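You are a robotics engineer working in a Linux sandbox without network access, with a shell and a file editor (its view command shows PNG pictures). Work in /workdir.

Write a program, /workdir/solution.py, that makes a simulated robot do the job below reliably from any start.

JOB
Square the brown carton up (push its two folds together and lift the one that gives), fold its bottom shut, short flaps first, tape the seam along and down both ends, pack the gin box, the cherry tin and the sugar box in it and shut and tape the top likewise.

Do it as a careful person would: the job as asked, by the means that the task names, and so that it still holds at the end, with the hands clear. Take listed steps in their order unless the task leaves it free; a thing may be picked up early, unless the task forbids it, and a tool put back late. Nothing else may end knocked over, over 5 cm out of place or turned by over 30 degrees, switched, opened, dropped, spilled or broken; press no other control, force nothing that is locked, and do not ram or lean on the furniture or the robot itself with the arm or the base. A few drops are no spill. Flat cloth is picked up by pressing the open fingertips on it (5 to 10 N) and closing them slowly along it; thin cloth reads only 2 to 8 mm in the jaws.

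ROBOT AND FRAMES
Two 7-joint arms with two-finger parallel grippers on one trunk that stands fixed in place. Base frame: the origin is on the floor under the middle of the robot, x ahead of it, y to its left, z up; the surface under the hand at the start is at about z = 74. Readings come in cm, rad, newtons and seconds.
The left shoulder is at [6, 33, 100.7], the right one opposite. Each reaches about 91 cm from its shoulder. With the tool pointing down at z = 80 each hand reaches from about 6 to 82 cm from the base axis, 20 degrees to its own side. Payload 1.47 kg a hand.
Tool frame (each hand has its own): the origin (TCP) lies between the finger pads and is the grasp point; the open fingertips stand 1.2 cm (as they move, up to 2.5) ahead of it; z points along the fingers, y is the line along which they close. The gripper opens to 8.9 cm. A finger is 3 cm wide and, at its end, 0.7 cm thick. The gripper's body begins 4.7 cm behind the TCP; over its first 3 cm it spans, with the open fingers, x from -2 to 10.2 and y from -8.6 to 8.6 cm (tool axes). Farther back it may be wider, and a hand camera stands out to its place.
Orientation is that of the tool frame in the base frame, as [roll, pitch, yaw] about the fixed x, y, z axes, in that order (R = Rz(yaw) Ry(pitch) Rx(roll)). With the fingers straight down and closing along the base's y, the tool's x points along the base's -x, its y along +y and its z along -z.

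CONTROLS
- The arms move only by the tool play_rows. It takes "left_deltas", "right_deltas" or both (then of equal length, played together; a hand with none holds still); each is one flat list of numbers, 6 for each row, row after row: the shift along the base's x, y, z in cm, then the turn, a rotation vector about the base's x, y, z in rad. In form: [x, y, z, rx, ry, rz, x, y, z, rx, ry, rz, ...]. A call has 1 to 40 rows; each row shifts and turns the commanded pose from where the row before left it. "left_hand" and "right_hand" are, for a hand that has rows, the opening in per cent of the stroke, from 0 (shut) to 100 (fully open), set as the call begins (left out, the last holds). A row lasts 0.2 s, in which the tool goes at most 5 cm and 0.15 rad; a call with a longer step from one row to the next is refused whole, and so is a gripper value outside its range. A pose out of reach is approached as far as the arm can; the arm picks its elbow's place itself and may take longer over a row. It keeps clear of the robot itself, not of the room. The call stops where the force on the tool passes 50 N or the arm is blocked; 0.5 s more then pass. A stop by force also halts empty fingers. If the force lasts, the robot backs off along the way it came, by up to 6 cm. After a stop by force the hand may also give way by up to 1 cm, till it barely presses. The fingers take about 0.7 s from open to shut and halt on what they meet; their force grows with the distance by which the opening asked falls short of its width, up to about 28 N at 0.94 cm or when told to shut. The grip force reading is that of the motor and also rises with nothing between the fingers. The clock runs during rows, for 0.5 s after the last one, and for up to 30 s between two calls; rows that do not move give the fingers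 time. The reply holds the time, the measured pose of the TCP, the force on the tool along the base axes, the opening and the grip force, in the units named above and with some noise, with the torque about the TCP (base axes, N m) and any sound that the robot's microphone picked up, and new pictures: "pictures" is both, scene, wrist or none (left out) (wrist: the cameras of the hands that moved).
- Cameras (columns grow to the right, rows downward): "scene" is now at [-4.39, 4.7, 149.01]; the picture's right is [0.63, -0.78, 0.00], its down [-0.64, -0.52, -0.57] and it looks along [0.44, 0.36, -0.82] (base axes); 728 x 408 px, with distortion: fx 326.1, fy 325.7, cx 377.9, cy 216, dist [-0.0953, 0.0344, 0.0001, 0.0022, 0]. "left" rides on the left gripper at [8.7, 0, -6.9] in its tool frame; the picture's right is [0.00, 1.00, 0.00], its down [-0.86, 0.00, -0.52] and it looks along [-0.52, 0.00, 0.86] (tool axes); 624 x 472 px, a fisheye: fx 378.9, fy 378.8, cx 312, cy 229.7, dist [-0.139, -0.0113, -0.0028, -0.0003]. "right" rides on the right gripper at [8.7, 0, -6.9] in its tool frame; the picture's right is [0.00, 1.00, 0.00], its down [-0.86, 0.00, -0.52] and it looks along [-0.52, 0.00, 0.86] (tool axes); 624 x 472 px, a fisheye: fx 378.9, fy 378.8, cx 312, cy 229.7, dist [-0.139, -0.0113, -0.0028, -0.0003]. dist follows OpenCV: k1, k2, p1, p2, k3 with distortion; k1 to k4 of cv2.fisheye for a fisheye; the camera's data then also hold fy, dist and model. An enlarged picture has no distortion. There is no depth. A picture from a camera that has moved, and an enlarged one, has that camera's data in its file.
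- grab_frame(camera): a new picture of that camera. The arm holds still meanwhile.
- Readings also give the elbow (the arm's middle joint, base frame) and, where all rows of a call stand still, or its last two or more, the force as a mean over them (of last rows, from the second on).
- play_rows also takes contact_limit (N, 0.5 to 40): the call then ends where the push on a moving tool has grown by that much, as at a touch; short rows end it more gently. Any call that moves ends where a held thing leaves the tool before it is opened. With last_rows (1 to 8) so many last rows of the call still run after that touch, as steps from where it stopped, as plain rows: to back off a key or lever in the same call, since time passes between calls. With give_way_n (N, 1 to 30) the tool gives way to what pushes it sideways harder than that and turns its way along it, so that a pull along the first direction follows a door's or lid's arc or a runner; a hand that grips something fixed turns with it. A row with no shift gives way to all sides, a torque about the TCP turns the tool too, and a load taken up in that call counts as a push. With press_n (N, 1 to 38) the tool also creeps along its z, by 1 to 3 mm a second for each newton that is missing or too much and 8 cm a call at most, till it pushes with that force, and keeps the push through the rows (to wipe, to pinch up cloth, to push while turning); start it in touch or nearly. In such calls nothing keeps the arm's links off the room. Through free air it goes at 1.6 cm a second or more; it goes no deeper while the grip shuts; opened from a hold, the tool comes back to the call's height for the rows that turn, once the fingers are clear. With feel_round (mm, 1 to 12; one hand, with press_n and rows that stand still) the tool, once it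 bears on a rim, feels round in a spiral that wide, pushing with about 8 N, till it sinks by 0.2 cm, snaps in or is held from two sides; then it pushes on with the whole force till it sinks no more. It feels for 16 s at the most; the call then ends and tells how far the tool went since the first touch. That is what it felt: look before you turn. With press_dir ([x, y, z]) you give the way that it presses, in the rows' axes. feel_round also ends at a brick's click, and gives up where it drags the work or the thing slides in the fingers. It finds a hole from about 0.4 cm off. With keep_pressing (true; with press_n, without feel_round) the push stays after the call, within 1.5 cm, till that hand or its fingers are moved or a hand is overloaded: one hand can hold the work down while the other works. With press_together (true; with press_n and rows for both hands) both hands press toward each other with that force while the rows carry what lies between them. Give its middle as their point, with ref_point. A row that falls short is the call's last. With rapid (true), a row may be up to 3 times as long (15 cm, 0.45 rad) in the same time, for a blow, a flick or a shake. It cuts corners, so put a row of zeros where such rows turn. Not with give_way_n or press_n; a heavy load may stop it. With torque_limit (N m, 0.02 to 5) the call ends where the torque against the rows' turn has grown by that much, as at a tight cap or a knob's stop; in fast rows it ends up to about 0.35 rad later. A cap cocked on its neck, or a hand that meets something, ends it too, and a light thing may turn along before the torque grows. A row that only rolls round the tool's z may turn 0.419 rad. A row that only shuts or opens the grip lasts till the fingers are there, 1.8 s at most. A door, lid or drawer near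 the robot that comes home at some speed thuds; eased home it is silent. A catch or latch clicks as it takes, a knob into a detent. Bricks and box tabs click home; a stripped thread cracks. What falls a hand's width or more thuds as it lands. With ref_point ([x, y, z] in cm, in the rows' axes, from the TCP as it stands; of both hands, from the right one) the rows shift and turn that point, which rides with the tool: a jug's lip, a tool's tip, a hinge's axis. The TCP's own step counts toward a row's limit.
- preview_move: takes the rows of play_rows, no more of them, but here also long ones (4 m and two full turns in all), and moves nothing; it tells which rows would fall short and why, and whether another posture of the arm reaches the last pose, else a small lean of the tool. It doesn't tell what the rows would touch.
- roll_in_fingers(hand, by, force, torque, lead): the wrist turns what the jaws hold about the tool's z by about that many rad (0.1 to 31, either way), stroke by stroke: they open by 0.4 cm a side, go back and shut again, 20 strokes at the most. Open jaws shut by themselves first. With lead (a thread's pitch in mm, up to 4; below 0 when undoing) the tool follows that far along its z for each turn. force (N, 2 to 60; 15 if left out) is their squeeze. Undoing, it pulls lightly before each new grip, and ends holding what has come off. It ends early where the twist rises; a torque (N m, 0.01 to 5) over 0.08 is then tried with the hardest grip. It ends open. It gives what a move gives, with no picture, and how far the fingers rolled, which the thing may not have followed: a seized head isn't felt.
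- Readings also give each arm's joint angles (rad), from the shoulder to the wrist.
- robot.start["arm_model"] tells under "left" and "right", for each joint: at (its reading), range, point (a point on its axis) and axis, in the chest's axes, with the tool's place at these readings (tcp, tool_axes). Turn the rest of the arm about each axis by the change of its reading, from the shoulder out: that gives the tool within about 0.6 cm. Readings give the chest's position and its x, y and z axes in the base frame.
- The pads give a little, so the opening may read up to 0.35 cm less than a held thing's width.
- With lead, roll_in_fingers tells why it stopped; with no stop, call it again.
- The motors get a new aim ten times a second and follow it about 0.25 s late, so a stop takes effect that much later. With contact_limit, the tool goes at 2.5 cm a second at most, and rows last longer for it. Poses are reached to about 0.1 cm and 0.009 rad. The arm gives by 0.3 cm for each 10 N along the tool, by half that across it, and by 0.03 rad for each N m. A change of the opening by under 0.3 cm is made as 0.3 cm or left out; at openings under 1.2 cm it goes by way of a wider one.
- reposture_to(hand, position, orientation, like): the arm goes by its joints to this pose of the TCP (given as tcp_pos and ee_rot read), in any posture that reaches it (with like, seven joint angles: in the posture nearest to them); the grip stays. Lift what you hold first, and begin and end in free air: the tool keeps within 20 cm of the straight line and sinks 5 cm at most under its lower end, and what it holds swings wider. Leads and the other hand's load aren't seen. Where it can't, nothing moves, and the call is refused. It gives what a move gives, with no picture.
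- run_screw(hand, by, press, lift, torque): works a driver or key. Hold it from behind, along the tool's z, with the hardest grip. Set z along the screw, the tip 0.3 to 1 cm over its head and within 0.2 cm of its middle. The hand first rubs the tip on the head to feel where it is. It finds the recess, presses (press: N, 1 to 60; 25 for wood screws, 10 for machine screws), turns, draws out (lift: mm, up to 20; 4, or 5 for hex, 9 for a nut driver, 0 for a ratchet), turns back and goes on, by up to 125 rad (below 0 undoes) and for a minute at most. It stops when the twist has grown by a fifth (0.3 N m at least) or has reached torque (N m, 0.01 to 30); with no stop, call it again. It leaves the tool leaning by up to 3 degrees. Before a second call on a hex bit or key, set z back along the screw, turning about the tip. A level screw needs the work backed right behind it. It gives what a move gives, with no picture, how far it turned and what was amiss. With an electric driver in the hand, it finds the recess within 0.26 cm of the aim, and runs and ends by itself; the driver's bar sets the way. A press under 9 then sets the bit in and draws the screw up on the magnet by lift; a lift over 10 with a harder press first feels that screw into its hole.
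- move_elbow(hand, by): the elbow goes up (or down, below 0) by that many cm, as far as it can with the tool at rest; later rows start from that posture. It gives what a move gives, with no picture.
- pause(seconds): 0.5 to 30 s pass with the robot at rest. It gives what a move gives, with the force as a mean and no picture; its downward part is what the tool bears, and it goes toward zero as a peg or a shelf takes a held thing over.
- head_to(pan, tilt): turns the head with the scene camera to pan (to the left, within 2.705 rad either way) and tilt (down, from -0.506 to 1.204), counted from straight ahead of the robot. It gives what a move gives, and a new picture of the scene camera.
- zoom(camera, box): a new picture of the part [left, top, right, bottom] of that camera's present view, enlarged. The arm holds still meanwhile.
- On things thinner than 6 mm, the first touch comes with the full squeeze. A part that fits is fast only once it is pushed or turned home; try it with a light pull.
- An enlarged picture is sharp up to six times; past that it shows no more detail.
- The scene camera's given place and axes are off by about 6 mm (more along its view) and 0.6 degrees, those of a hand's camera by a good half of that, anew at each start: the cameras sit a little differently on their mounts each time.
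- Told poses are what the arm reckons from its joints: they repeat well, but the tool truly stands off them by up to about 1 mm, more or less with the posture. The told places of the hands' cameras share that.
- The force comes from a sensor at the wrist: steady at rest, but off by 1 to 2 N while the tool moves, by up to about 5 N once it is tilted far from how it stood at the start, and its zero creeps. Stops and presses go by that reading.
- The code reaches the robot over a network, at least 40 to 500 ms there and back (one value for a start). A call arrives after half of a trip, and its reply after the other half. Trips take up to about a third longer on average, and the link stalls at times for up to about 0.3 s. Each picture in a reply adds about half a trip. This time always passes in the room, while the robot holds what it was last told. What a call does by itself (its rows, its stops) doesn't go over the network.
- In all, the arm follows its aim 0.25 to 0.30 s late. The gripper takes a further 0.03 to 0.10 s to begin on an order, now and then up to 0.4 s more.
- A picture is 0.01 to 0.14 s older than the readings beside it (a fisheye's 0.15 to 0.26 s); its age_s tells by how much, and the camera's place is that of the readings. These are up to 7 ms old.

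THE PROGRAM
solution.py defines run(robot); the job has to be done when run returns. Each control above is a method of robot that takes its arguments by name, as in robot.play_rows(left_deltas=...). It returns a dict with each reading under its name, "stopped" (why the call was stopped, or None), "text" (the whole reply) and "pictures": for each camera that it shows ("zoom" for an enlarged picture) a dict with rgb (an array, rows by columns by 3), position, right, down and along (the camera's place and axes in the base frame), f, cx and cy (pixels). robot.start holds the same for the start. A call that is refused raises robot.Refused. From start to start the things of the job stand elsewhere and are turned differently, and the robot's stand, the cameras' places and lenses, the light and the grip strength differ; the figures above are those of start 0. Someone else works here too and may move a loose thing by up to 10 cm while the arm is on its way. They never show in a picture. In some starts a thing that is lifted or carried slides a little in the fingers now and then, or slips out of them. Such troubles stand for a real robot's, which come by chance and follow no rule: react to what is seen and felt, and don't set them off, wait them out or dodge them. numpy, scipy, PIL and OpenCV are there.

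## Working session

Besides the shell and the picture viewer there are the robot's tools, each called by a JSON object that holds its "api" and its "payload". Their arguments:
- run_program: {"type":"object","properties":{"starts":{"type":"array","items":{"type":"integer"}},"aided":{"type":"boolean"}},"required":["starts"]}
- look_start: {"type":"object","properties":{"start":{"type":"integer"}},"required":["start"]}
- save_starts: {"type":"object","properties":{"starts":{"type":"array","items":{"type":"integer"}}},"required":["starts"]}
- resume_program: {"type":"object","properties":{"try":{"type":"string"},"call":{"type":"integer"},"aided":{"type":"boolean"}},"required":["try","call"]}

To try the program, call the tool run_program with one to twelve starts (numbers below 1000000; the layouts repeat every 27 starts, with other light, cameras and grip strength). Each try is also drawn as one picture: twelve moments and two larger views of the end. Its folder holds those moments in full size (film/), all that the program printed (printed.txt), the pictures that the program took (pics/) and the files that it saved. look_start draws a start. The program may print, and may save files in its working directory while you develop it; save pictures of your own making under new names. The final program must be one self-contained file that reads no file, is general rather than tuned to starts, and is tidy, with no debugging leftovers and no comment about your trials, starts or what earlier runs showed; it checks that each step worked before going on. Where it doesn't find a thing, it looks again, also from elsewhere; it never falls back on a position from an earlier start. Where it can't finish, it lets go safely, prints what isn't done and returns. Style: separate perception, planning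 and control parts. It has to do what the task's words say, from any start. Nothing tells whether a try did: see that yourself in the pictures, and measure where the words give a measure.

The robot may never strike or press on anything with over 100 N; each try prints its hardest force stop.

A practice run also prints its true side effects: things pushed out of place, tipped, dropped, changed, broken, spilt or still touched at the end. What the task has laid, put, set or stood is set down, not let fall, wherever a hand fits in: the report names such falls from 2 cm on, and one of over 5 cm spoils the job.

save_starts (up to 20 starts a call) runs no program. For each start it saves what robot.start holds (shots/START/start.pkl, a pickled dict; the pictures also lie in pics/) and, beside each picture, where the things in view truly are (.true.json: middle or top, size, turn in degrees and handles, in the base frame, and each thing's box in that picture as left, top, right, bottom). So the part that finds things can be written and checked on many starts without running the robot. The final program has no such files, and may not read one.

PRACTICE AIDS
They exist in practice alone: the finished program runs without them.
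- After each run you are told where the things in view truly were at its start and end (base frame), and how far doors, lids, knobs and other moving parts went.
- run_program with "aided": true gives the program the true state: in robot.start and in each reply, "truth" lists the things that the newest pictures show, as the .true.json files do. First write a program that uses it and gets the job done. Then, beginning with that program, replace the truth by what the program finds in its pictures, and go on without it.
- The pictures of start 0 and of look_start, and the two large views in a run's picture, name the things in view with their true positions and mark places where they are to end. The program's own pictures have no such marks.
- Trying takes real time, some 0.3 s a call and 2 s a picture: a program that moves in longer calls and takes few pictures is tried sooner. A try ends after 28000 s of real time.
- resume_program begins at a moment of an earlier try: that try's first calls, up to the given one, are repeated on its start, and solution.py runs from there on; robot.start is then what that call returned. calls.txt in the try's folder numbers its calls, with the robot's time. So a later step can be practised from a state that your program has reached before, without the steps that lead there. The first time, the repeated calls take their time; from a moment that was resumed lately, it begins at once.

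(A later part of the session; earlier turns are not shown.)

```bash
cd /workdir; cat src/p0_base.py src/p1_see.py
```

```text
"""Make up a flat carton, tape its bottom, pack three goods in it, and tape its top.

Parts: geometry, perception (pictures to poses), planning (poses and arm postures),
control (moves and touches) and the job's steps. Lengths in cm, forces in N, base frame.
"""
import re
from dataclasses import dataclass
from functools import partial
from itertools import cycle

import cv2
import numpy as np
from scipy import ndimage, optimize
from scipy.spatial.transform import Rotation

# ================================================================ geometry

X, Y, Z = np.eye(3)
HANDS = ('left', 'right')
TABLE = 74.0


class Trouble(Exception):
    """A step cannot be carried out, or did not work."""


def unit(v):
    v = np.asarray(v, float)
    return v / np.linalg.norm(v)


def cos(degrees):
    return np.cos(np.radians(degrees))


def sin(degrees):
    return np.sin(np.radians(degrees))


def turn(axis, degrees):
    return Rotation.from_rotvec(unit(axis) * np.radians(degrees)).as_matrix()


def rotvec(matrix):
    return Rotation.from_matrix(matrix).as_rotvec()


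def heading(degrees):
    return np.array([cos(degrees), sin(degrees), 0.0])


def bearing(v):
    return float(np.degrees(np.arctan2(v[1], v[0])))


def wrap(degrees, period=360.0):
    return (degrees + period / 2) % period - period / 2


def at_height(p, z):
    return np.array([p[0], p[1], z])


def frame(z, x):
    """Tool axes with the fingers along z and the camera's side toward x."""
    z = unit(z)
    x = unit(np.asarray(x, float) - z * np.dot(x, z))
    return np.column_stack([x, np.cross(z, x), z])


def shifted(pose, by):
    return pose[0] + by, pose[1]


def between(a, b, share):
    spin = Rotation.from_rotvec(rotvec(b[1] @ a[1].T) * share).as_matrix()
    return a[0] + (b[0] - a[0]) * share, spin @ a[1]


def gap(a, b):
    """Distance (cm) and angle (rad) between two poses."""
    return np.linalg.norm(b[0] - a[0]), np.linalg.norm(rotvec(b[1] @ a[1].T))


# ================================================================ perception

class View:
    """A picture with its camera. fix (shift, turn; in the mount's axes) corrects the camera's told place."""

    def __init__(self, picture, fix=np.zeros(6), mount=None):
        self.rgb = cv2.GaussianBlur(picture['rgb'].astype(np.float32), (0, 0), 0.7)
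        axes = np.array([picture[k] for k in ('right', 'down', 'along')], float).T
        self.mount = axes if mount is None else mount
        self.place = np.array(picture['position'], float) + self.mount @ fix[:3]
        self.axes = Rotation.from_rotvec(self.mount @ fix[3:]).as_matrix() @ axes
        self.focal = np.array([picture['f'], picture.get('fy', picture['f'])])
        self.middle = np.array([picture['cx'], picture['cy']]) - 0.5
        self.dist, self.fisheye = picture.get('dist'), picture.get('model') == 'fisheye'
        self.grey = table_grey(self.colours(plane(np.arange(40, 85, 0.5), np.arange(-35, 44, 0.5), TABLE)))

    def project(self, points):
        x, y, z = np.moveaxis((np.asarray(points, float) - self.place) @ self.axes, -1, 0)
        k = self.dist
        if self.fisheye:
            r = np.hypot(x, y) + 1e-9
            t = np.arctan2(r, z)
            scale = np.where(t < 1.0, t * np.polyval([k[3], k[2], k[1], k[0], 1], t * t), 9) / r
            u, v = x * scale, y * scale
        else:
            u, v = x / np.maximum(z, 1e-3), y / np.maximum(z, 1e-3)
            if k is not None:
                r2 = u * u + v * v
                g = np.polyval([k[4], k[1], k[0], 1], r2)
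                u, v = (u * g + 2 * k[2] * u * v + k[3] * (r2 + 2 * u * u),
                        v * g + k[2] * (r2 + 2 * v * v) + 2 * k[3] * u * v)
        return np.stack([u, v], -1) * self.focal + self.middle

    def colours(self, points):
        """The colours at a grid of points; NaN outside the picture."""
        pixels = np.clip(self.project(points), -9, 9999).astype(np.float32)
        return cv2.remap(self.rgb, pixels[..., 0], pixels[..., 1], cv2.INTER_LINEAR, borderValue=(np.nan,) * 3)


def plane(xs, ys, z):
    return np.stack([*np.meshgrid(xs, ys, indexing='ij'), np.full((len(xs), len(ys)), z)], -1)


def table_grey(colours):
    """The table's colour: the commonest of the nearly colourless ones."""
    c = colours.reshape(-1, 3)
    c = c[np.isfinite(c[:, 0])]
    c = c[(c.min(1) > 0.72 * c.max(1)) & (c.max(1) > 40) & (c.max(1) < 215)]
    if len(c) < 50:
        return np.full(3, 110.0)
    return np.median(c, 0)


def shades(colours, grey):
    """Hue (degrees), saturation and brightness, all against the table's grey."""
    return np.moveaxis(cv2.cvtColor(np.nan_to_num(colours / grey).astype(np.float32), cv2.COLOR_RGB2HSV), -1, 0)


def block(size, centre):
    signs = np.array([[i, j, k] for i in (-1, 1) for j in (-1, 1) for k in (-1, 1)])
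    return np.asarray(centre, float) + signs * np.asarray(size) / 2


def drum(radius, height, centre):
    return np.array([centre + heading(a) * radius + Z * s * height / 2 for a in range(0, 360, 18) for s in (-1, 1)])


@dataclass
class Spot:
    """Where a thing stands on the table; its own x axis points along yaw (degrees)."""
    x: float
    y: float
    yaw: float

    @property
    def foot(self):
        return np.array([self.x, self.y, TABLE])

    @property
    def along(self):
        return heading(self.yaw)

    @property
    def across(self):
        return heading(self.yaw + 90)

    def world(self, points):
        return self.foot + np.asarray(points, float) @ np.array([self.along, self.across, Z])

    def local(self, points):
        return (points - self.foot) @ np.array([self.along, self.across, Z]).T

    def toward(self, other, share):
        return Spot(self.x + (other.x - self.x) * share, self.y + (other.y - self.y) * share,
                    self.yaw + (other.yaw - self.yaw) * share)

    def distance(self, other):
        return float(np.hypot(self.x - other.x, self.y - other.y))


@dataclass
class Shape:
    """A thing's convex parts in its own frame, and its colours: (hue from, hue to, saturation from, to)."""
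    parts: list
    colours: list
    period: float = 180.0

    @property
    def points(self):
        return np.vstack(self.parts)

    def likeness(self, colours, grey):
        """From 1 where a pixel has the thing's colour to -1 where it has not; 0 where it is too dark to tell."""
        hue, saturation, value = shades(colours, grey)
        like = np.full(hue.shape, -1.0, np.float32)
        for low, high, pale, deep in self.colours:
            inside = ((high - low) / 2 - np.abs(wrap(hue - (low + high) / 2))) / 4
            like = np.maximum(like, np.minimum.reduce([inside, (saturation / pale - 1) * 2, (deep - saturation) * 20]))
        return np.minimum(like, 1) * np.clip((value - 0.22) / 0.15, 0, 1)


CARD, TAPE, RED = (18, 48, 0.24, 0.85), (20, 45, 0.56, 2), (-20, 14, 0.4, 2)
GOODS = {'gin box': (12.5, 5.5, 3.4), 'sugar box': (8.5, 5.0, 3.5), 'cherry tin': (5.6, 5.6, 4.0)}
GUN, ROLL = 'tape gun', np.array([12.95, 2.57, 3.25])
SHAPES = {
    'gin box': Shape([block(GOODS['gin box'], Z * 1.7)], [(80, 190, 0.09, 2), (42, 84, 0.2, 2)]),
    'sugar box': Shape([block(GOODS['sugar box'], Z * 1.75)], [(205, 250, 0.2, 2)]),
    'cherry tin': Shape([drum(2.8, 4.0, Z * 2)], [(-35, 20, 0.18, 2), (14, 45, 0.3, 2)], 1),
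    GUN: Shape([drum(5.3, 4.8, ROLL), block((13, 2.0, 3.0), (0.3, 0, 2.9))], [TAPE, RED], 360),
}

FOLD, WALL = 20.0, 16.0                           # from the flat carton's middle to each fold; a short wall's length
LONG, SHORT, FLAP, SKIN = 12.2, 8.2, 8.0, 0.18    # middle to the end and side walls, a flap, half the card
SHORT_HINGE, LONG_HINGE = 4.7, 5.1                # from the carton's middle toward an open end
# Where the carton's long axis, short axis and the end being worked on point, as seen from its spot.
LYING, CROSSWISE = np.array([Y, -Z, -X]).T, np.array([Y, -X, Z]).T
LENGTHWISE, ON_END = np.eye(3), np.array([Z, Y, -X]).T
# How far an end's flaps are bent inward: the left and the right short one, the left and the right long one.
OPEN, SHORTS_FOLDED, ONE_LONG_FOLDED = (0, 0, 0, 0), (90, 90, 0, 0), (90, 90, 0, 49)
FOLDED, SHUT = (90, 90, 49, 49), (90, 90, 90, 90)


class Sleeve(Shape):
    """The carton before it is square, with its short walls raised by the angle. Its spot is where it would lie flat."""

    def __init__(self, angle):
        rise = WALL * np.array([0, -cos(angle), sin(angle)])
        wall = block((26.1, 2 * FOLD - WALL, 0.35), (0, WALL / 2, 0.28))
        super().__init__([np.vstack([wall, wall + rise])], [CARD])
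        self.angle = angle


FLAT = Sleeve(2)


class Carton(Shape):
    """The squared carton in a stance, with the flaps of the end being worked on and those of its other end."""

    def __init__(self, stance, flaps, other_flaps):
        parts = [block((2 * (LONG + SKIN), 2 * (SHORT + SKIN), 2 * LONG_HINGE), np.zeros(3))]
        walls = [(X * side * LONG, Y * SHORT, SHORT_HINGE) for side in (1, -1)]
        walls += [(Y * side * SHORT, X * LONG, LONG_HINGE) for side in (1, -1)]
        for end, angles in ((Z, flaps), (-Z, other_flaps)):
            for (wall, edge, hinge), angle in zip(walls, angles):
                out = unit(wall)
                reach, face = end * cos(angle) - out * sin(angle), end * sin(angle) + out * cos(angle)
                parts.append(wall + end * hinge + reach * FLAP / 2
                             + block((2, FLAP, 2 * SKIN), np.zeros(3)) @ np.array([edge, reach, face]))
        parts = [part @ stance.T for part in parts]
        self.height = -min(part[:, 2].min() for part in parts)
        super().__init__([part + Z * self.height for part in parts], [CARD])
        self.stance, self.flaps, self.other_flaps = stance, flaps, other_flaps
        self.half = np.abs(stance) @ (LONG, SHORT, LONG_HINGE)
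        self.top = self.height + LONG_HINGE + SKIN    # of the shut flaps

    def middle(self, spot):
        return spot.foot + Z * self.height

    def with_flaps(self, flaps):
        return Carton(self.stance, flaps, self.other_flaps)


class Outline:
    """Compares a shape's outline with what one picture shows round a spot."""

    def __init__(self, view, shape, near, reach, hidden):
        points = shape.points
        self.shape, self.eye = shape, view.place
        self.middle = near.world((points.min(0) + points.max(0)) / 2)
        self.axes = frame(self.middle - self.eye, Y if abs(unit(self.middle - self.eye)[1]) < 0.8 else X)
        self.depth = np.linalg.norm(self.middle - self.eye)
        half = 0.62 * np.linalg.norm(np.ptp(points, axis=0)) + reach
        self.size = 280
        self.scale = self.size / 2 / half
        steps = (np.arange(self.size) - self.size / 2) / self.scale
        self.grid = self.middle + steps[None, :, None] * self.axes[:, 0] + steps[:, None, None] * self.axes[:, 1]
        colours = view.colours(self.grid)
        self.like = shape.likeness(colours, view.grey)
        discs = np.zeros(self.like.shape, np.uint8)
        for centre, radius in zip(hidden.centres, hidden.radii) if hidden else ():
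            depth = (centre - self.eye) @ self.axes[:, 2]
            if radius < depth < self.depth:
                cv2.circle(discs, tuple(self.pixels(centre).astype(int).tolist()),
                           int(radius * self.scale * self.depth / depth), 1, -1)
        self.hidden = (discs > 0) & (self.like < 0)
        self.like[self.hidden] = 0

    def pixels(self, points):
        p = (points - self.eye) @ self.axes
        return p[..., :2] / np.maximum(p[..., 2:], 1.0) * self.depth * self.scale + self.size / 2

    def mask(self, spot):
        mask = np.zeros(self.like.shape, np.uint8)
        for part in self.shape.parts:
            hull = cv2.convexHull((self.pixels(spot.world(part)) * 16).round().astype(np.int32))
            cv2.fillConvexPoly(mask, hull, 255, cv2.LINE_AA, 4)
        return mask

    def score(self, spot):
        return float(self.mask(spot).ravel() @ self.like.ravel()) / 255 / self.scale ** 2

    def quality(self, spot):
        """The share of the outline's inside that has the thing's colour, less that of a rim round it."""
        mask = self.mask(spot) > 127
        rim = ndimage.binary_dilation(mask, iterations=max(2, int(self.scale))) & ~ndimage.binary_dilation(mask)
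        seen = np.abs(self.like) > 0.3
        if (mask & seen).sum() < 0.3 * mask.sum() or not (rim & seen).any():
            return 0.0
        return float((self.like[mask & seen] > 0).mean() - 0.5 * (self.like[rim & seen] > 0).mean())

    def best_shift(self, spot, reach):
        """The spot moved, by up to reach, to where its outline holds most of the thing's colour."""
        mask = (self.mask(spot) / 255).astype(np.float32)
        sums = cv2.filter2D(self.like, -1, mask, anchor=(self.size // 2,) * 2, borderType=cv2.BORDER_CONSTANT)
        sight = self.grid - self.eye
        moves = (self.eye + sight * ((self.middle[2] - self.eye[2]) / sight[..., 2:]) - self.middle)[..., :2]
        sums[np.linalg.norm(moves, axis=-1) > reach] = -np.inf
        dx, dy = moves[np.unravel_index(np.argmax(sums), sums.shape)]
        return Spot(spot.x + dx, spot.y + dy, spot.yaw)


@dataclass
class Match:
    spot: Spot
    quality: float    # 1 where the outline fits perfectly
    cover: float      # how much of the picture it explains
    hidden: float     # the share of the outline that the arms hide
    kept: float       # the cover at the spot where the search began, as a share of that at this one


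def fit(view, shape, near, reach, swing, hidden=None):
    """The spot within reach (cm) and swing (degrees) of near at which the shape explains the view best."""
    wide, swing = Outline(view, shape, near, reach, hidden), min(swing, shape.period / 2)
    spot = max((wide.best_shift(Spot(near.x, near.y, near.yaw + a), reach)
                for a in np.linspace(-swing, swing, 2 * int(swing / 9) + 1)), key=wide.score)
    for scale in (1.0, 0.3):
        outline, start = Outline(view, shape, spot, 2.0, hidden), np.array([spot.x, spot.y, spot.yaw])
        simplex = start + np.vstack([np.zeros(3), np.diag([1, 1, 5])]) * scale
        spot = Spot(*optimize.minimize(lambda v: -outline.score(Spot(*v)), start, method='Nelder-Mead',
                                       options=dict(initial_simplex=simplex, xatol=0.02, fatol=0.01)).x)
    return Match(spot, outline.quality(spot), outline.score(spot) / outline.depth ** 2,
                 np.average(outline.hidden, weights=outline.mask(spot) + 1e-6), wide.score(near) / max(wide.score(spot), 1))


def share_seen(view, name, spot, height):
    """The share of a good's top that shows its colours, if it stands at the spot, that high over the table."""
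    length, width, tall = GOODS[name]
    top = plane(np.linspace(-0.35, 0.35, 12) * length, np.linspace(-0.35, 0.35, 12) * width, height + tall)
    colours = Shape([], SHAPES[name].colours[:1])
    return float((colours.likeness(view.colours(spot.world(top)), view.grey) > 0).mean())


def taped_share(view, shape, spot):
    """The shares of the seam, and of the near wall just under it, that are deeper in colour than the card beside."""
    def share(track):
        points = spot.world([[(along, across, z) for across in (-6, -5, 5, 6, -1, 0, 1)] for along, z in track])
        saturation = shades(view.colours(points), view.grey)[1]
        log('tape contrast', np.median(saturation[:, 4:], 1) - np.median(saturation[:, :4], 1))
        return float((np.median(saturation[:, 4:], 1) - np.median(saturation[:, :4], 1) > 0.08).mean())
    return (share([(along, shape.top) for along in range(-11, 12, 2)]),
            share([(-LONG - SKIN, shape.top - depth) for depth in (1.5, 2.2, 2.9, 3.6)]))


@dataclass
class Room:
    front: float     # x of the table's front edge
    left: float      # y of the table's left edge; the window stands just beyond it
    leaflet: Spot    # the middle of the foot of the leaflet, which stands at the back

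    @property
    def back(self):
        return self.leaflet.x - LEAFLET * abs(sin(self.leaflet.yaw))


LEAFLET = 22.0    # half its width


def largest(mask):
    labels = ndimage.label(mask)[0]
    return labels == 1 + np.argmax(np.bincount(labels.ravel(), minlength=2)[1:])


def find_room(view):
    """The table's front and left edges and the foot of the leaflet, from the head camera."""
    xs, ys = np.arange(12, 112, 0.25), np.arange(-40, 75, 0.25)
    _, saturation, value = shades(view.colours(plane(xs, ys, TABLE)), view.grey)
    table = largest(ndimage.binary_opening((saturation < 0.14) & (value > 0.72) & (value < 1.45), iterations=2))
    if table.sum() < 15000:
        raise Trouble('the table is not to be seen')
    front = float(np.percentile(xs[table.argmax(0)][table.any(0)], 25))
    rows = table[(xs > front + 2) & (xs < front + 45)]
    left = float(np.percentile(ys[::-1][rows[:, ::-1].argmax(1)][rows.any(1)], 75))
    paper = (saturation < 0.25) & (value > 1.4) & (xs[:, None] > front + 25) & (ys < left - 6) & (ys > left - 80)
    paper = largest(ndimage.binary_opening(paper))
    if paper.sum() < 600:
        raise Trouble('the back of the table is not to be seen')
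    edge = np.column_stack([xs[paper.argmax(0)], ys])[paper.any(0)]

    def foot(yaw):
        depth = edge @ heading(yaw)[:2]
        return edge[depth < np.percentile(depth, 5) + 0.6]
    yaw = max(range(-30, 31), key=lambda yaw: len(foot(yaw)))
    return Room(front, left, Spot(*(foot(yaw).min(0) + foot(yaw).max(0)) / 2, yaw))


def search(view, shape, xs, ys):
    """Where, within the given stretch of the table, the shape's main part shows best by its main colour."""
    part = shape.parts[0]
    size, middle = np.ptp(part, axis=0), part.mean(0)
    xs, ys = np.arange(*xs, 0.4), np.arange(*ys, 0.4)
    like = Shape([part], shape.colours[:1]).likeness(view.colours(plane(xs, ys, TABLE + middle[2])), view.grey)
    like = ndimage.gaussian_filter(like, size[:2].min() / 0.4 / 3, mode='constant', cval=-1)
    i, j = np.unravel_index(np.argmax(like), like.shape)
    return Spot(xs[i] - middle[0], ys[j] - middle[1], 0.0)


def middle_of(name, spot):
    return spot.world(SHAPES[name].points.mean(0))


def find_thing(view, name, room, further=0):
    """Searches for a good on the left of the table, or for the tape gun on the right; or so much further in."""
    ys = (room.left - 92, room.left - 50 + further) if name == GUN else (room.left - 42 - further, room.left)
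    near = search(view, SHAPES[name], (room.front, room.front + 50), ys)
    return fit(view, SHAPES[name], near, 6, 70 if name == GUN else 90)


def calibrate(sightings):
    """The cameras' mount errors, from (camera, view, thing, point) sightings of the same things."""
    cameras, things = ('scene',) + HANDS, sorted({s[2] for s in sightings})
    spread = np.array([[0.6] * 3 + [0.011] * 3] + [[0.3] * 3 + [0.006] * 3] * 2)

    def misses(v):
        fixes, places = v[:18].reshape(3, 6) * spread, v[18:].reshape(-1, 2)
        out = []
        for camera, view, thing, point in sightings:
            fix = fixes[cameras.index(camera)]
            eye = view.place + view.mount @ fix[:3]
            ray = Rotation.from_rotvec(view.mount @ fix[3:]).apply(point - view.place)
            miss = ((eye + ray * (point[2] - eye[2]) / ray[2])[:2] - places[things.index(thing)]) / 0.15
            out.append(miss / (1 + miss @ miss / 4) ** 0.25)
        return np.concatenate(out + [v[:18]])

    first = {thing: point[:2] for _, _, thing, point in sightings}
    found = optimize.least_squares(misses, np.concatenate([np.zeros(18)] + [first[thing] for thing in things]))
    return dict(zip(cameras, found.x[:18].reshape(3, 6) * spread))


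class Eyes:
    """Takes pictures, with the cameras' mount errors taken out."""

    def __init__(self, robot):
        self.robot = robot
        self.fix = {camera: np.zeros(6) for camera in ('scene',) + HANDS}
        self.wide = None
        self.head_poses = cycle([(0.2, 0.9), (0.4, 0.8), (0.0, 1.0)])

    def turn_head(self):
        """Points the head at the table, each time a little differently."""
        pan, tilt = next(self.head_poses)
        self.wide = self.robot.head_to(pan=pan, tilt=tilt)['pictures']['scene']

    def head(self, points=None):
        """What the head camera sees now; enlarged round the points, if any are given."""
        if points is None:
            self.wide = self.robot.grab_frame(camera='scene')['pictures']['scene']
        wide = View(self.wide, self.fix['scene'])
        if points is None:
            return wide
        pixels = np.clip(wide.project(points), 0, wide.rgb.shape[1::-1])
        box = [int(v) for v in (*pixels.min(0), *pixels.max(0))]
        return View(self.robot.zoom(camera='scene', box=box)['pictures']['zoom'], self.fix['scene'], wide.mount)

    def wrist(self, hand):
        return View(self.robot.grab_frame(camera=hand)['pictures'][hand], self.fix[hand])
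```

```bash
cd /workdir; cat src/p2_arm.py src/p4_control.py
```

```text
# ================================================================ planning: free room and arm postures

@dataclass
class Bulk:
    """A box with rounded corners that stands on the table; it may lean toward its x by so many degrees."""
    spot: Spot
    half: tuple
    top: float
    rounding: float = 0.0
    lean: float = 0.0

    def distance(self, points):
        p = self.spot.local(points)
        out = np.abs(p @ turn(Y, self.lean)[:, :2]) - self.half
        aside = np.linalg.norm(np.maximum(out, 0), axis=-1) + np.minimum(out.max(-1), 0) - self.rounding
        return np.maximum(aside, p[..., 2] - self.top)


@dataclass
class Balls:
    centres: np.ndarray
    radii: np.ndarray
    top = 0.0    # there is no use in going over them

    def distance(self, points):
        return (np.linalg.norm(points[..., None, :] - self.centres, axis=-1) - self.radii).min(-1)


def bulks(things):
    """What the goods and the tape gun take up where they lie."""
    out = []
    for name, spot in things.items():
        if name == GUN:
            roll, nose = (Spot(*spot.world(p)[:2], spot.yaw) for p in (ROLL, (16, -2.5, 0)))
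            out += [Bulk(spot, (6.8, 1), 4.4), Bulk(roll, (0, 0), 5.7, 5.3), Bulk(nose, (9.5, 2.5), 5.9)]
        else:
            length, width, height = GOODS[name]
            rounding = width / 2 if length == width else 0
            out.append(Bulk(spot, (length / 2 - rounding, width / 2 - rounding), height, rounding))
    return out


def fixtures(room):
    """The leaflet and the window."""
    return [Bulk(Spot(*room.leaflet.world((6, 0, 0))[:2], room.leaflet.yaw), (6, LEAFLET + 1), 27, lean=25),
            Bulk(Spot(50, room.left + 50.5, 0), (150, 50), 200)]


def clearance(points, obstacles):
    return min((bulk.distance(points).min() for bulk in obstacles), default=np.inf)


@dataclass
class Load:
    """What a hand holds, in its tool frame: balls round it (place, radius), and the side that may not point down."""
    balls: list
    top: np.ndarray


LIGHT_LOAD = Load([], -Z)


class Arm:
    """Kinematics of one arm, on many postures at once."""

    def __init__(self, start, hand):
        model = start['arm_model'][hand]
        chest, origin = np.array(start['chest axes']).T, np.array(start['chest position'])
        self.rest = np.array(model['at'])
        self.low, self.high = np.array(model['range']).T
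        self.points = np.array(model['point']) @ chest.T + origin
        self.axes = np.array([unit(a) for a in model['axis']]) @ chest.T
        self.tcp = chest @ model['tcp'] + origin
        tool = chest @ np.array(model['tool_axes']).T
        self.tool = frame(tool[:, 2], tool[:, 0])
        self.skew = [np.cross(np.eye(3), a) for a in self.axes]
        self.load = LIGHT_LOAD

    def forward(self, q):
        spin, shift = np.tile(np.eye(3), (len(q), 1, 1)), np.zeros((len(q), 3))
        points, axes = np.empty((2, len(q), 7, 3))
        for i, (point, skew) in enumerate(zip(self.points, self.skew)):
            points[:, i], axes[:, i] = spin @ point + shift, spin @ self.axes[i]
            d = (q[:, i] - self.rest[i])[:, None, None]
            spin = spin @ (np.eye(3) + np.sin(d) * skew + (1 - np.cos(d)) * (skew @ skew))
            shift = points[:, i] - spin @ point
        return spin @ self.tcp + shift, spin @ self.tool, points, axes

    def solve(self, pose, q, rounds):
        """Least joint motion to the pose; gives the postures and how far each falls short."""
        for _ in range(rounds):
            p, tool, points, axes = self.forward(q)
            miss = np.hstack([(pose[0] - p) / 30, rotvec(pose[1] @ tool.transpose(0, 2, 1))])
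            jt = np.concatenate([np.cross(axes, p[:, None] - points) / 30, axes], axis=2)
            step = (jt @ np.linalg.solve(jt.transpose(0, 2, 1) @ jt + 1e-4 * np.eye(6), miss[..., None]))[..., 0]
            step *= 0.3 / np.maximum(np.abs(step).max(1, keepdims=True), 0.3)
            q = np.clip(q + step, self.low, self.high)
        return q, 30 * np.abs(miss).max(1)

    def balls(self, q):
        """Centres and radii of balls that hold the links, and of those that hold the hand."""
        p, tool, points, axes = self.forward(q)
        shoulder, upper, elbow, wrist = (points[:, i] for i in (1, 2, 3, 4))
        fore = wrist + axes[:, 4] * np.sum(axes[:, 4] * (elbow - wrist), 1, keepdims=True)
        links = [(elbow + axes[:, 3] * s, 7) for s in (-4, 4)] + [(upper, 7), ((shoulder + upper) / 2, 8)]
        links += [(wrist + axes[:, 5] * s, 5.5) for s in (-3.5, 3.5)]
        links += [(fore + (wrist - fore) * s, 6.5) for s in (0, 0.25, 0.5, 0.75)]
        links += [(p - tool[:, :, 2] * s, 5) for s in (22, 27)]
        parts = [((0, 3, 0), 2.5), ((0, -3, 0), 2.5), ((0, 5.5, -6), 3.2), ((0, -5.5, -6), 3.2),
                 ((8.5, 0, -7.5), 3.2), ((-3, 0, -16), 5), ((0, 0, -12), 5)]
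        hand = [(p + tool @ np.array(place, float), r) for place, r in parts + self.load.balls]
        return [(np.stack([c for c, _ in group], 1), np.array([r for _, r in group])) for group in (links, hand)]

    def clearance(self, q, obstacles):
        """Free room (cm) between each posture and the obstacles."""
        return np.min([(bulk.distance(centres) - radii).min(1) for centres, radii in self.balls(q) for bulk in obstacles], 0)

    def margin(self, q, room):
        """Free room (cm) round each posture, joint limits counted in."""
        (links, radii), (hand, hand_radii) = self.balls(q)
        every, all_radii = np.concatenate([links, hand], 1), np.r_[radii, hand_radii]
        leaflet, window = (bulk.distance(every) - all_radii + 0.5 for bulk in fixtures(room))
        mast = np.hypot(every[..., 0] + 8, every[..., 1]) - all_radii - 6
        table = links[..., 2] - radii - TABLE - 6
        limits = 25 * np.minimum(q - self.low, self.high - q)
        stretch = 25 * (q[:, 3:4] - 0.35)
        upset = 25 * (self.forward(q)[1][:, 2:] @ self.load.top + 0.25)
        return np.concatenate([window, leaflet, mast, table, limits, stretch, upset], 1).min(1)

    def follow(self, q, way, room):
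        """The least margin while each posture follows the way in straight lines, and where it ends."""
        worst = self.margin(q, room)
        for a, b in zip(way, way[1:]):
            distance, angle = gap(a, b)
            count = int(max(distance / 3, angle / 0.12)) + 1
            for k in range(1, count + 1):
                before, (q, short) = q, self.solve(between(a, b, k / count), q, 3)
                calm = 15 * (0.6 - np.abs(q - before).max(1))
                worst = np.minimum.reduce([worst, calm, np.where(short > 0.3, -20 - short, self.margin(q, room))])
        return worst, q

    def postures(self, pose):
        """Postures that reach the pose, with the elbow in many places."""
        toward = np.radians(bearing(pose[0] - pose[1][:, 2] * 25 - self.points[0]))
        seeds = [[toward + swing, pitch, -swing, 1.8, 0, 1.2, roll] for swing in np.linspace(-1.2, 1.2, 7)
                 for pitch in (-0.4, 0.5) for roll in (-2, 0, 2)]
        q, short = self.solve(pose, np.array(seeds), 40)
        return q[short < 0.05]

    def best_posture(self, way, room, now=None, obstacles=()):
        """The posture at the way's first pose that leaves most room: on the way, and on the swing to it from now."""
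        q = self.postures(way[0])
        if not len(q):
            return -99.0, -99.0, None
        on_way = self.follow(q, way, room)[0]
        on_swing, cost = np.full(len(q), np.inf), np.abs(q[:, [2, 4]]) @ (1.0, 0.4)
        if now is not None:
            allowed = max(0.0, 3 - self.margin(now[None], room)[0])
            for share in np.linspace(0.06, 0.94, 15):
                passing = now + (q - now) * share
                on_swing = np.minimum.reduce([on_swing, self.margin(passing, room) + allowed,
                                              self.clearance(passing, obstacles)])
            cost += 0.1 * np.abs(q - now).sum(1)
        best = np.argmax(np.minimum(np.minimum(on_way, on_swing), 6) - cost)
        return on_way[best], on_swing[best], q[best]


# ================================================================ control

class Hands:
    """Moves the two hands and keeps track of the poses that they are told to hold."""

    def __init__(self, robot):
        self.robot, self.reply = robot, robot.start
        self.arms = {hand: Arm(robot.start, hand) for hand in HANDS}
        self.aim = {hand: self.pose(hand) for hand in HANDS}
        self.room = Room(front=20.0, left=max(45.0, self.pose('left')[0][1] + 8), leaflet=Spot(62, 15, 0))
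        self.held, self.sounds = dict.fromkeys(HANDS), ''

    def pose(self, hand):
        return (np.array(self.reply[hand + '_tcp_pos'], float),
                Rotation.from_euler('xyz', self.reply[hand + '_ee_rot']).as_matrix())

    def force(self, hand):
        return np.array(self.reply[hand + '_wrist_force'], float)

    def forces(self):
        return {hand: self.force(hand) for hand in HANDS}

    def squeeze(self, across, zero):
        """The lesser of the forces with which the two hands push toward each other."""
        return min((self.force(hand) - zero[hand]) @ across * SIDES[hand] for hand in HANDS)

    def width(self, hand):
        return self.reply[hand + '_gripper_width']

    def joints(self, hand):
        return np.array(self.reply[hand + '_joint angles'], float)

    def balls(self, hands=HANDS, wider=1.0):
        """Balls that hold the arms as they stand."""
        groups = [group for hand in hands for group in self.arms[hand].balls(self.joints(hand)[None])]
        return Balls(np.vstack([centres[0] for centres, _ in groups]), np.hstack([radii for _, radii in groups]) + wider)

    def note(self, hand, name):
        """Notes what the hand holds from now on."""
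        self.held[hand], self.arms[hand].load = name, GUN_LOAD if name == GUN else LIGHT_LOAD

    def holds(self, hand):
        """The name of what the hand holds, unless that has slipped out."""
        if self.held[hand] and abs(self.width(hand) - GRIPS[self.held[hand]]) > 0.7:
            self.note(hand, None)
        return self.held[hand]

    def heard(self, sound):
        """Whether the sound came since this was last asked."""
        sounds, self.sounds = self.sounds, ''
        return sound in sounds

    def call(self, control, **arguments):
        try:
            self.reply = getattr(self.robot, control)(**arguments)
        except self.robot.Refused as refusal:
            raise Trouble(f'a move was refused: {refusal}')
        self.sounds += ' '.join(line for line in self.reply['text'].split('\n') if 'heard' in line)

    def wait(self, seconds):
        self.call('pause', seconds=seconds)

    def rows(self, ways, step, turn_step):
        """Cuts the ways into rows, as many for one hand as for the other; and gives the leg that each row is in."""
        now, rows, legs = dict(self.aim), {hand: [] for hand in ways}, []
        for leg, poses in enumerate(zip(*ways.values())):
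            deltas = {hand: np.r_[pose[0] - now[hand][0], rotvec(pose[1] @ now[hand][1].T)]
                      for hand, pose in zip(ways, poses)}
            count = max(max(np.linalg.norm(d[:3]) / step, np.linalg.norm(d[3:]) / turn_step) for d in deltas.values())
            count = max(1, int(np.ceil(count - 1e-6)))
            legs += [leg] * count
            for hand, pose in zip(ways, poses):
                rows[hand] += [deltas[hand] / count] * count
                now[hand] = pose
        return rows, legs

    def move(self, ways, step=3.0, turn_step=0.14, rest=0, grip=None, carrying=False, **options):
        """The hands go through their lists of poses in step. False if a touch ended the move."""
        rows, legs = self.rows(ways, step, turn_step)
        rows = {hand: np.array(r + [np.zeros(6)] * rest) for hand, r in rows.items()}
        for hand, width in (grip or {}).items():
            options[hand + '_hand'] = float(np.clip(width / STROKE * 100, 0, 100))
        for first in range(0, len(legs) + rest, 40):
            part = {hand + '_deltas': r[first:first + 40].ravel().round(5).tolist() for hand, r in rows.items()}
            self.call('play_rows', **part, **options)
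            stopped = self.reply['stopped'] or ('out of reach' if 'commanded pose' in self.reply['text'] else None)
            if not stopped:
                continue
            self.aim = {hand: self.pose(hand) for hand in HANDS}
            log('STOP', self.reply['stopped'] or self.reply['text'][-400:]); show(self, 'at')
            if 'as much as was asked' in stopped:
                return False
            parted = re.search(r'row (\d+) \((\w+) hand\): the held thing left', stopped)
            if not parted or carrying or self.held[parted[2]]:
                raise Trouble(f'a move did not get to its end: {stopped}')
            # The fingers have only parted from card that they were pressing on.
            leg = legs[min(first + int(parted[1]), len(legs)) - 1]
            return self.move({hand: way[leg:] for hand, way in ways.items()}, step, turn_step, rest, **options)
        self.aim.update({hand: way[-1] for hand, way in ways.items()})
        return True

    def ease(self, ways, limit=8, slack=0.5, **options):
        """Goes slowly, and no further than to something that is in the way; that may lie slack from the end."""
        if not self.move(ways, contact_limit=limit, **options):
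            if max(gap(self.aim[hand], way[-1])[0] for hand, way in ways.items()) > slack:
                raise Trouble('something is in the way of a hand')

    def grip(self, hand, width):
        """Opens or shuts the fingers where they are; gives the opening that they reach."""
        self.move({hand: [self.aim[hand]]}, grip={hand: width}, rest=4)
        return self.width(hand)

    def press(self, hands, way, force, reach, zero=None):
        """Steps along the way till each hand pushes with the force; gives how far each went."""
        zero, gone = zero or self.forces(), dict.fromkeys(hands, 0.0)
        while True:
            missing = {hand: force + (self.force(hand) - zero[hand]) @ way for hand in hands}
            steps = {hand: min(lack / 28, 0.3) if lack > 1.5 else 0.0 for hand, lack in missing.items()}
            if not any(steps.values()):
                return gone
            gone = {hand: gone[hand] + steps[hand] for hand in hands}
            if max(gone.values()) > reach:
                raise Trouble('there was nothing to press on')
            self.move({hand: [shifted(self.aim[hand], way * steps[hand])] for hand in hands})

    def drag(self, ways, force):
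        """Presses down with the force and goes along the level ways."""
        zero = self.forces()
        for poses in zip(*ways.values()):
            self.press(ways, -Z, force, 2.0, zero)
            self.move({hand: [(at_height(place, self.aim[hand][0][2]), tool)]
                       for hand, (place, tool) in zip(ways, poses)}, step=1.2)
            show(self, 'drag')

    def margin(self, ways):
        """The least free room (cm) that the arms have on the ways, each in its best posture."""
        return min(self.arms[hand].best_posture(way, self.room)[0] for hand, way in ways.items())

    def can_follow(self, hand, way):
        """Whether the arm, as it stands, can follow the way in straight lines."""
        rows = self.rows({hand: way}, np.inf, np.inf)[0][hand]
        return 'every row is in reach' in self.robot.preview_move(**{hand + '_deltas': np.ravel(rows).tolist()})['text']

    def reposture(self, hand, pose, posture):
        """Goes by the joints to the pose, in the posture; if the robot finds no way to that, in one of its choice."""
        goal = dict(hand=hand, position=pose[0].tolist(), orientation=Rotation.from_matrix(pose[1]).as_euler('xyz').tolist())
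        try:
            self.call('reposture_to', like=posture.tolist(), **goal)
        except Trouble:
            log('The posture was refused', hand, self.joints(hand), posture)
            self.call('reposture_to', **goal)
        self.aim[hand] = self.pose(hand)
        if self.reply['stopped']:
            raise Trouble(f'a move did not get to its end: {self.reply["stopped"]}')

    def swing(self, hand, way, obstacles):
        """Goes by the joints to the way's first pose, in a posture from which the whole way can be followed."""
        other = self.balls([h for h in HANDS if h != hand], -2)
        route = plan_route(self.arms[hand], self.aim[hand], self.joints(hand), way, self.room, obstacles + [other], PARK[hand])
        for swing in route:
            swung(hand, swing.margin, swing.posture, len(route))
            if swing.margin < -3:
                raise Trouble(f'the {hand} arm has no posture for its next move')
            if gap(swing.start, self.aim[hand])[0] > 0.3:
                self.move({hand: [swing.start]}, step=4)
            self.reposture(hand, swing.end, swing.posture)
        if gap(self.aim[hand], way[0])[0] > 0.3:
            self.move({hand: way[:1]}, step=4)


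class Roller:
    """Rolls the tape gun along marks with their forces, and learns from these how far off the roller is."""

    def __init__(self, hands, weights):
        self.hands, self.error = hands, np.zeros(3)
        self.weights = weights    # (the gun's axes, the force read in free air) for two leans

    def force(self, axes):
        (first, first_force), (last, last_force) = self.weights
        share = (axes[2, 1] - first[2, 1]) / (last[2, 1] - first[2, 1])
        return self.hands.force('right') - first_force - (last_force - first_force) * share

    def run(self, marks):
        self.hands.move(dict(right=[mark.pressing(self.error) for mark in marks]), step=0.8, turn_step=0.06)
        rolled(self, marks[-1])

    def feel(self, marks):
        """Stops at each mark till the roller presses as it should. False if it never did at one of them."""
        return all([any(self.adjust(mark) for _ in range(8)) for mark in marks])

    def adjust(self, mark):
        self.run([mark])
        lack = mark.force - self.force(mark.axes) @ mark.normal
        self.error = self.error - mark.normal * 0.7 * lack * (mark.normal @ gun_give(mark.axes) @ mark.normal)
        return -0.4 * mark.force < lack < mark.force - 3.6
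```

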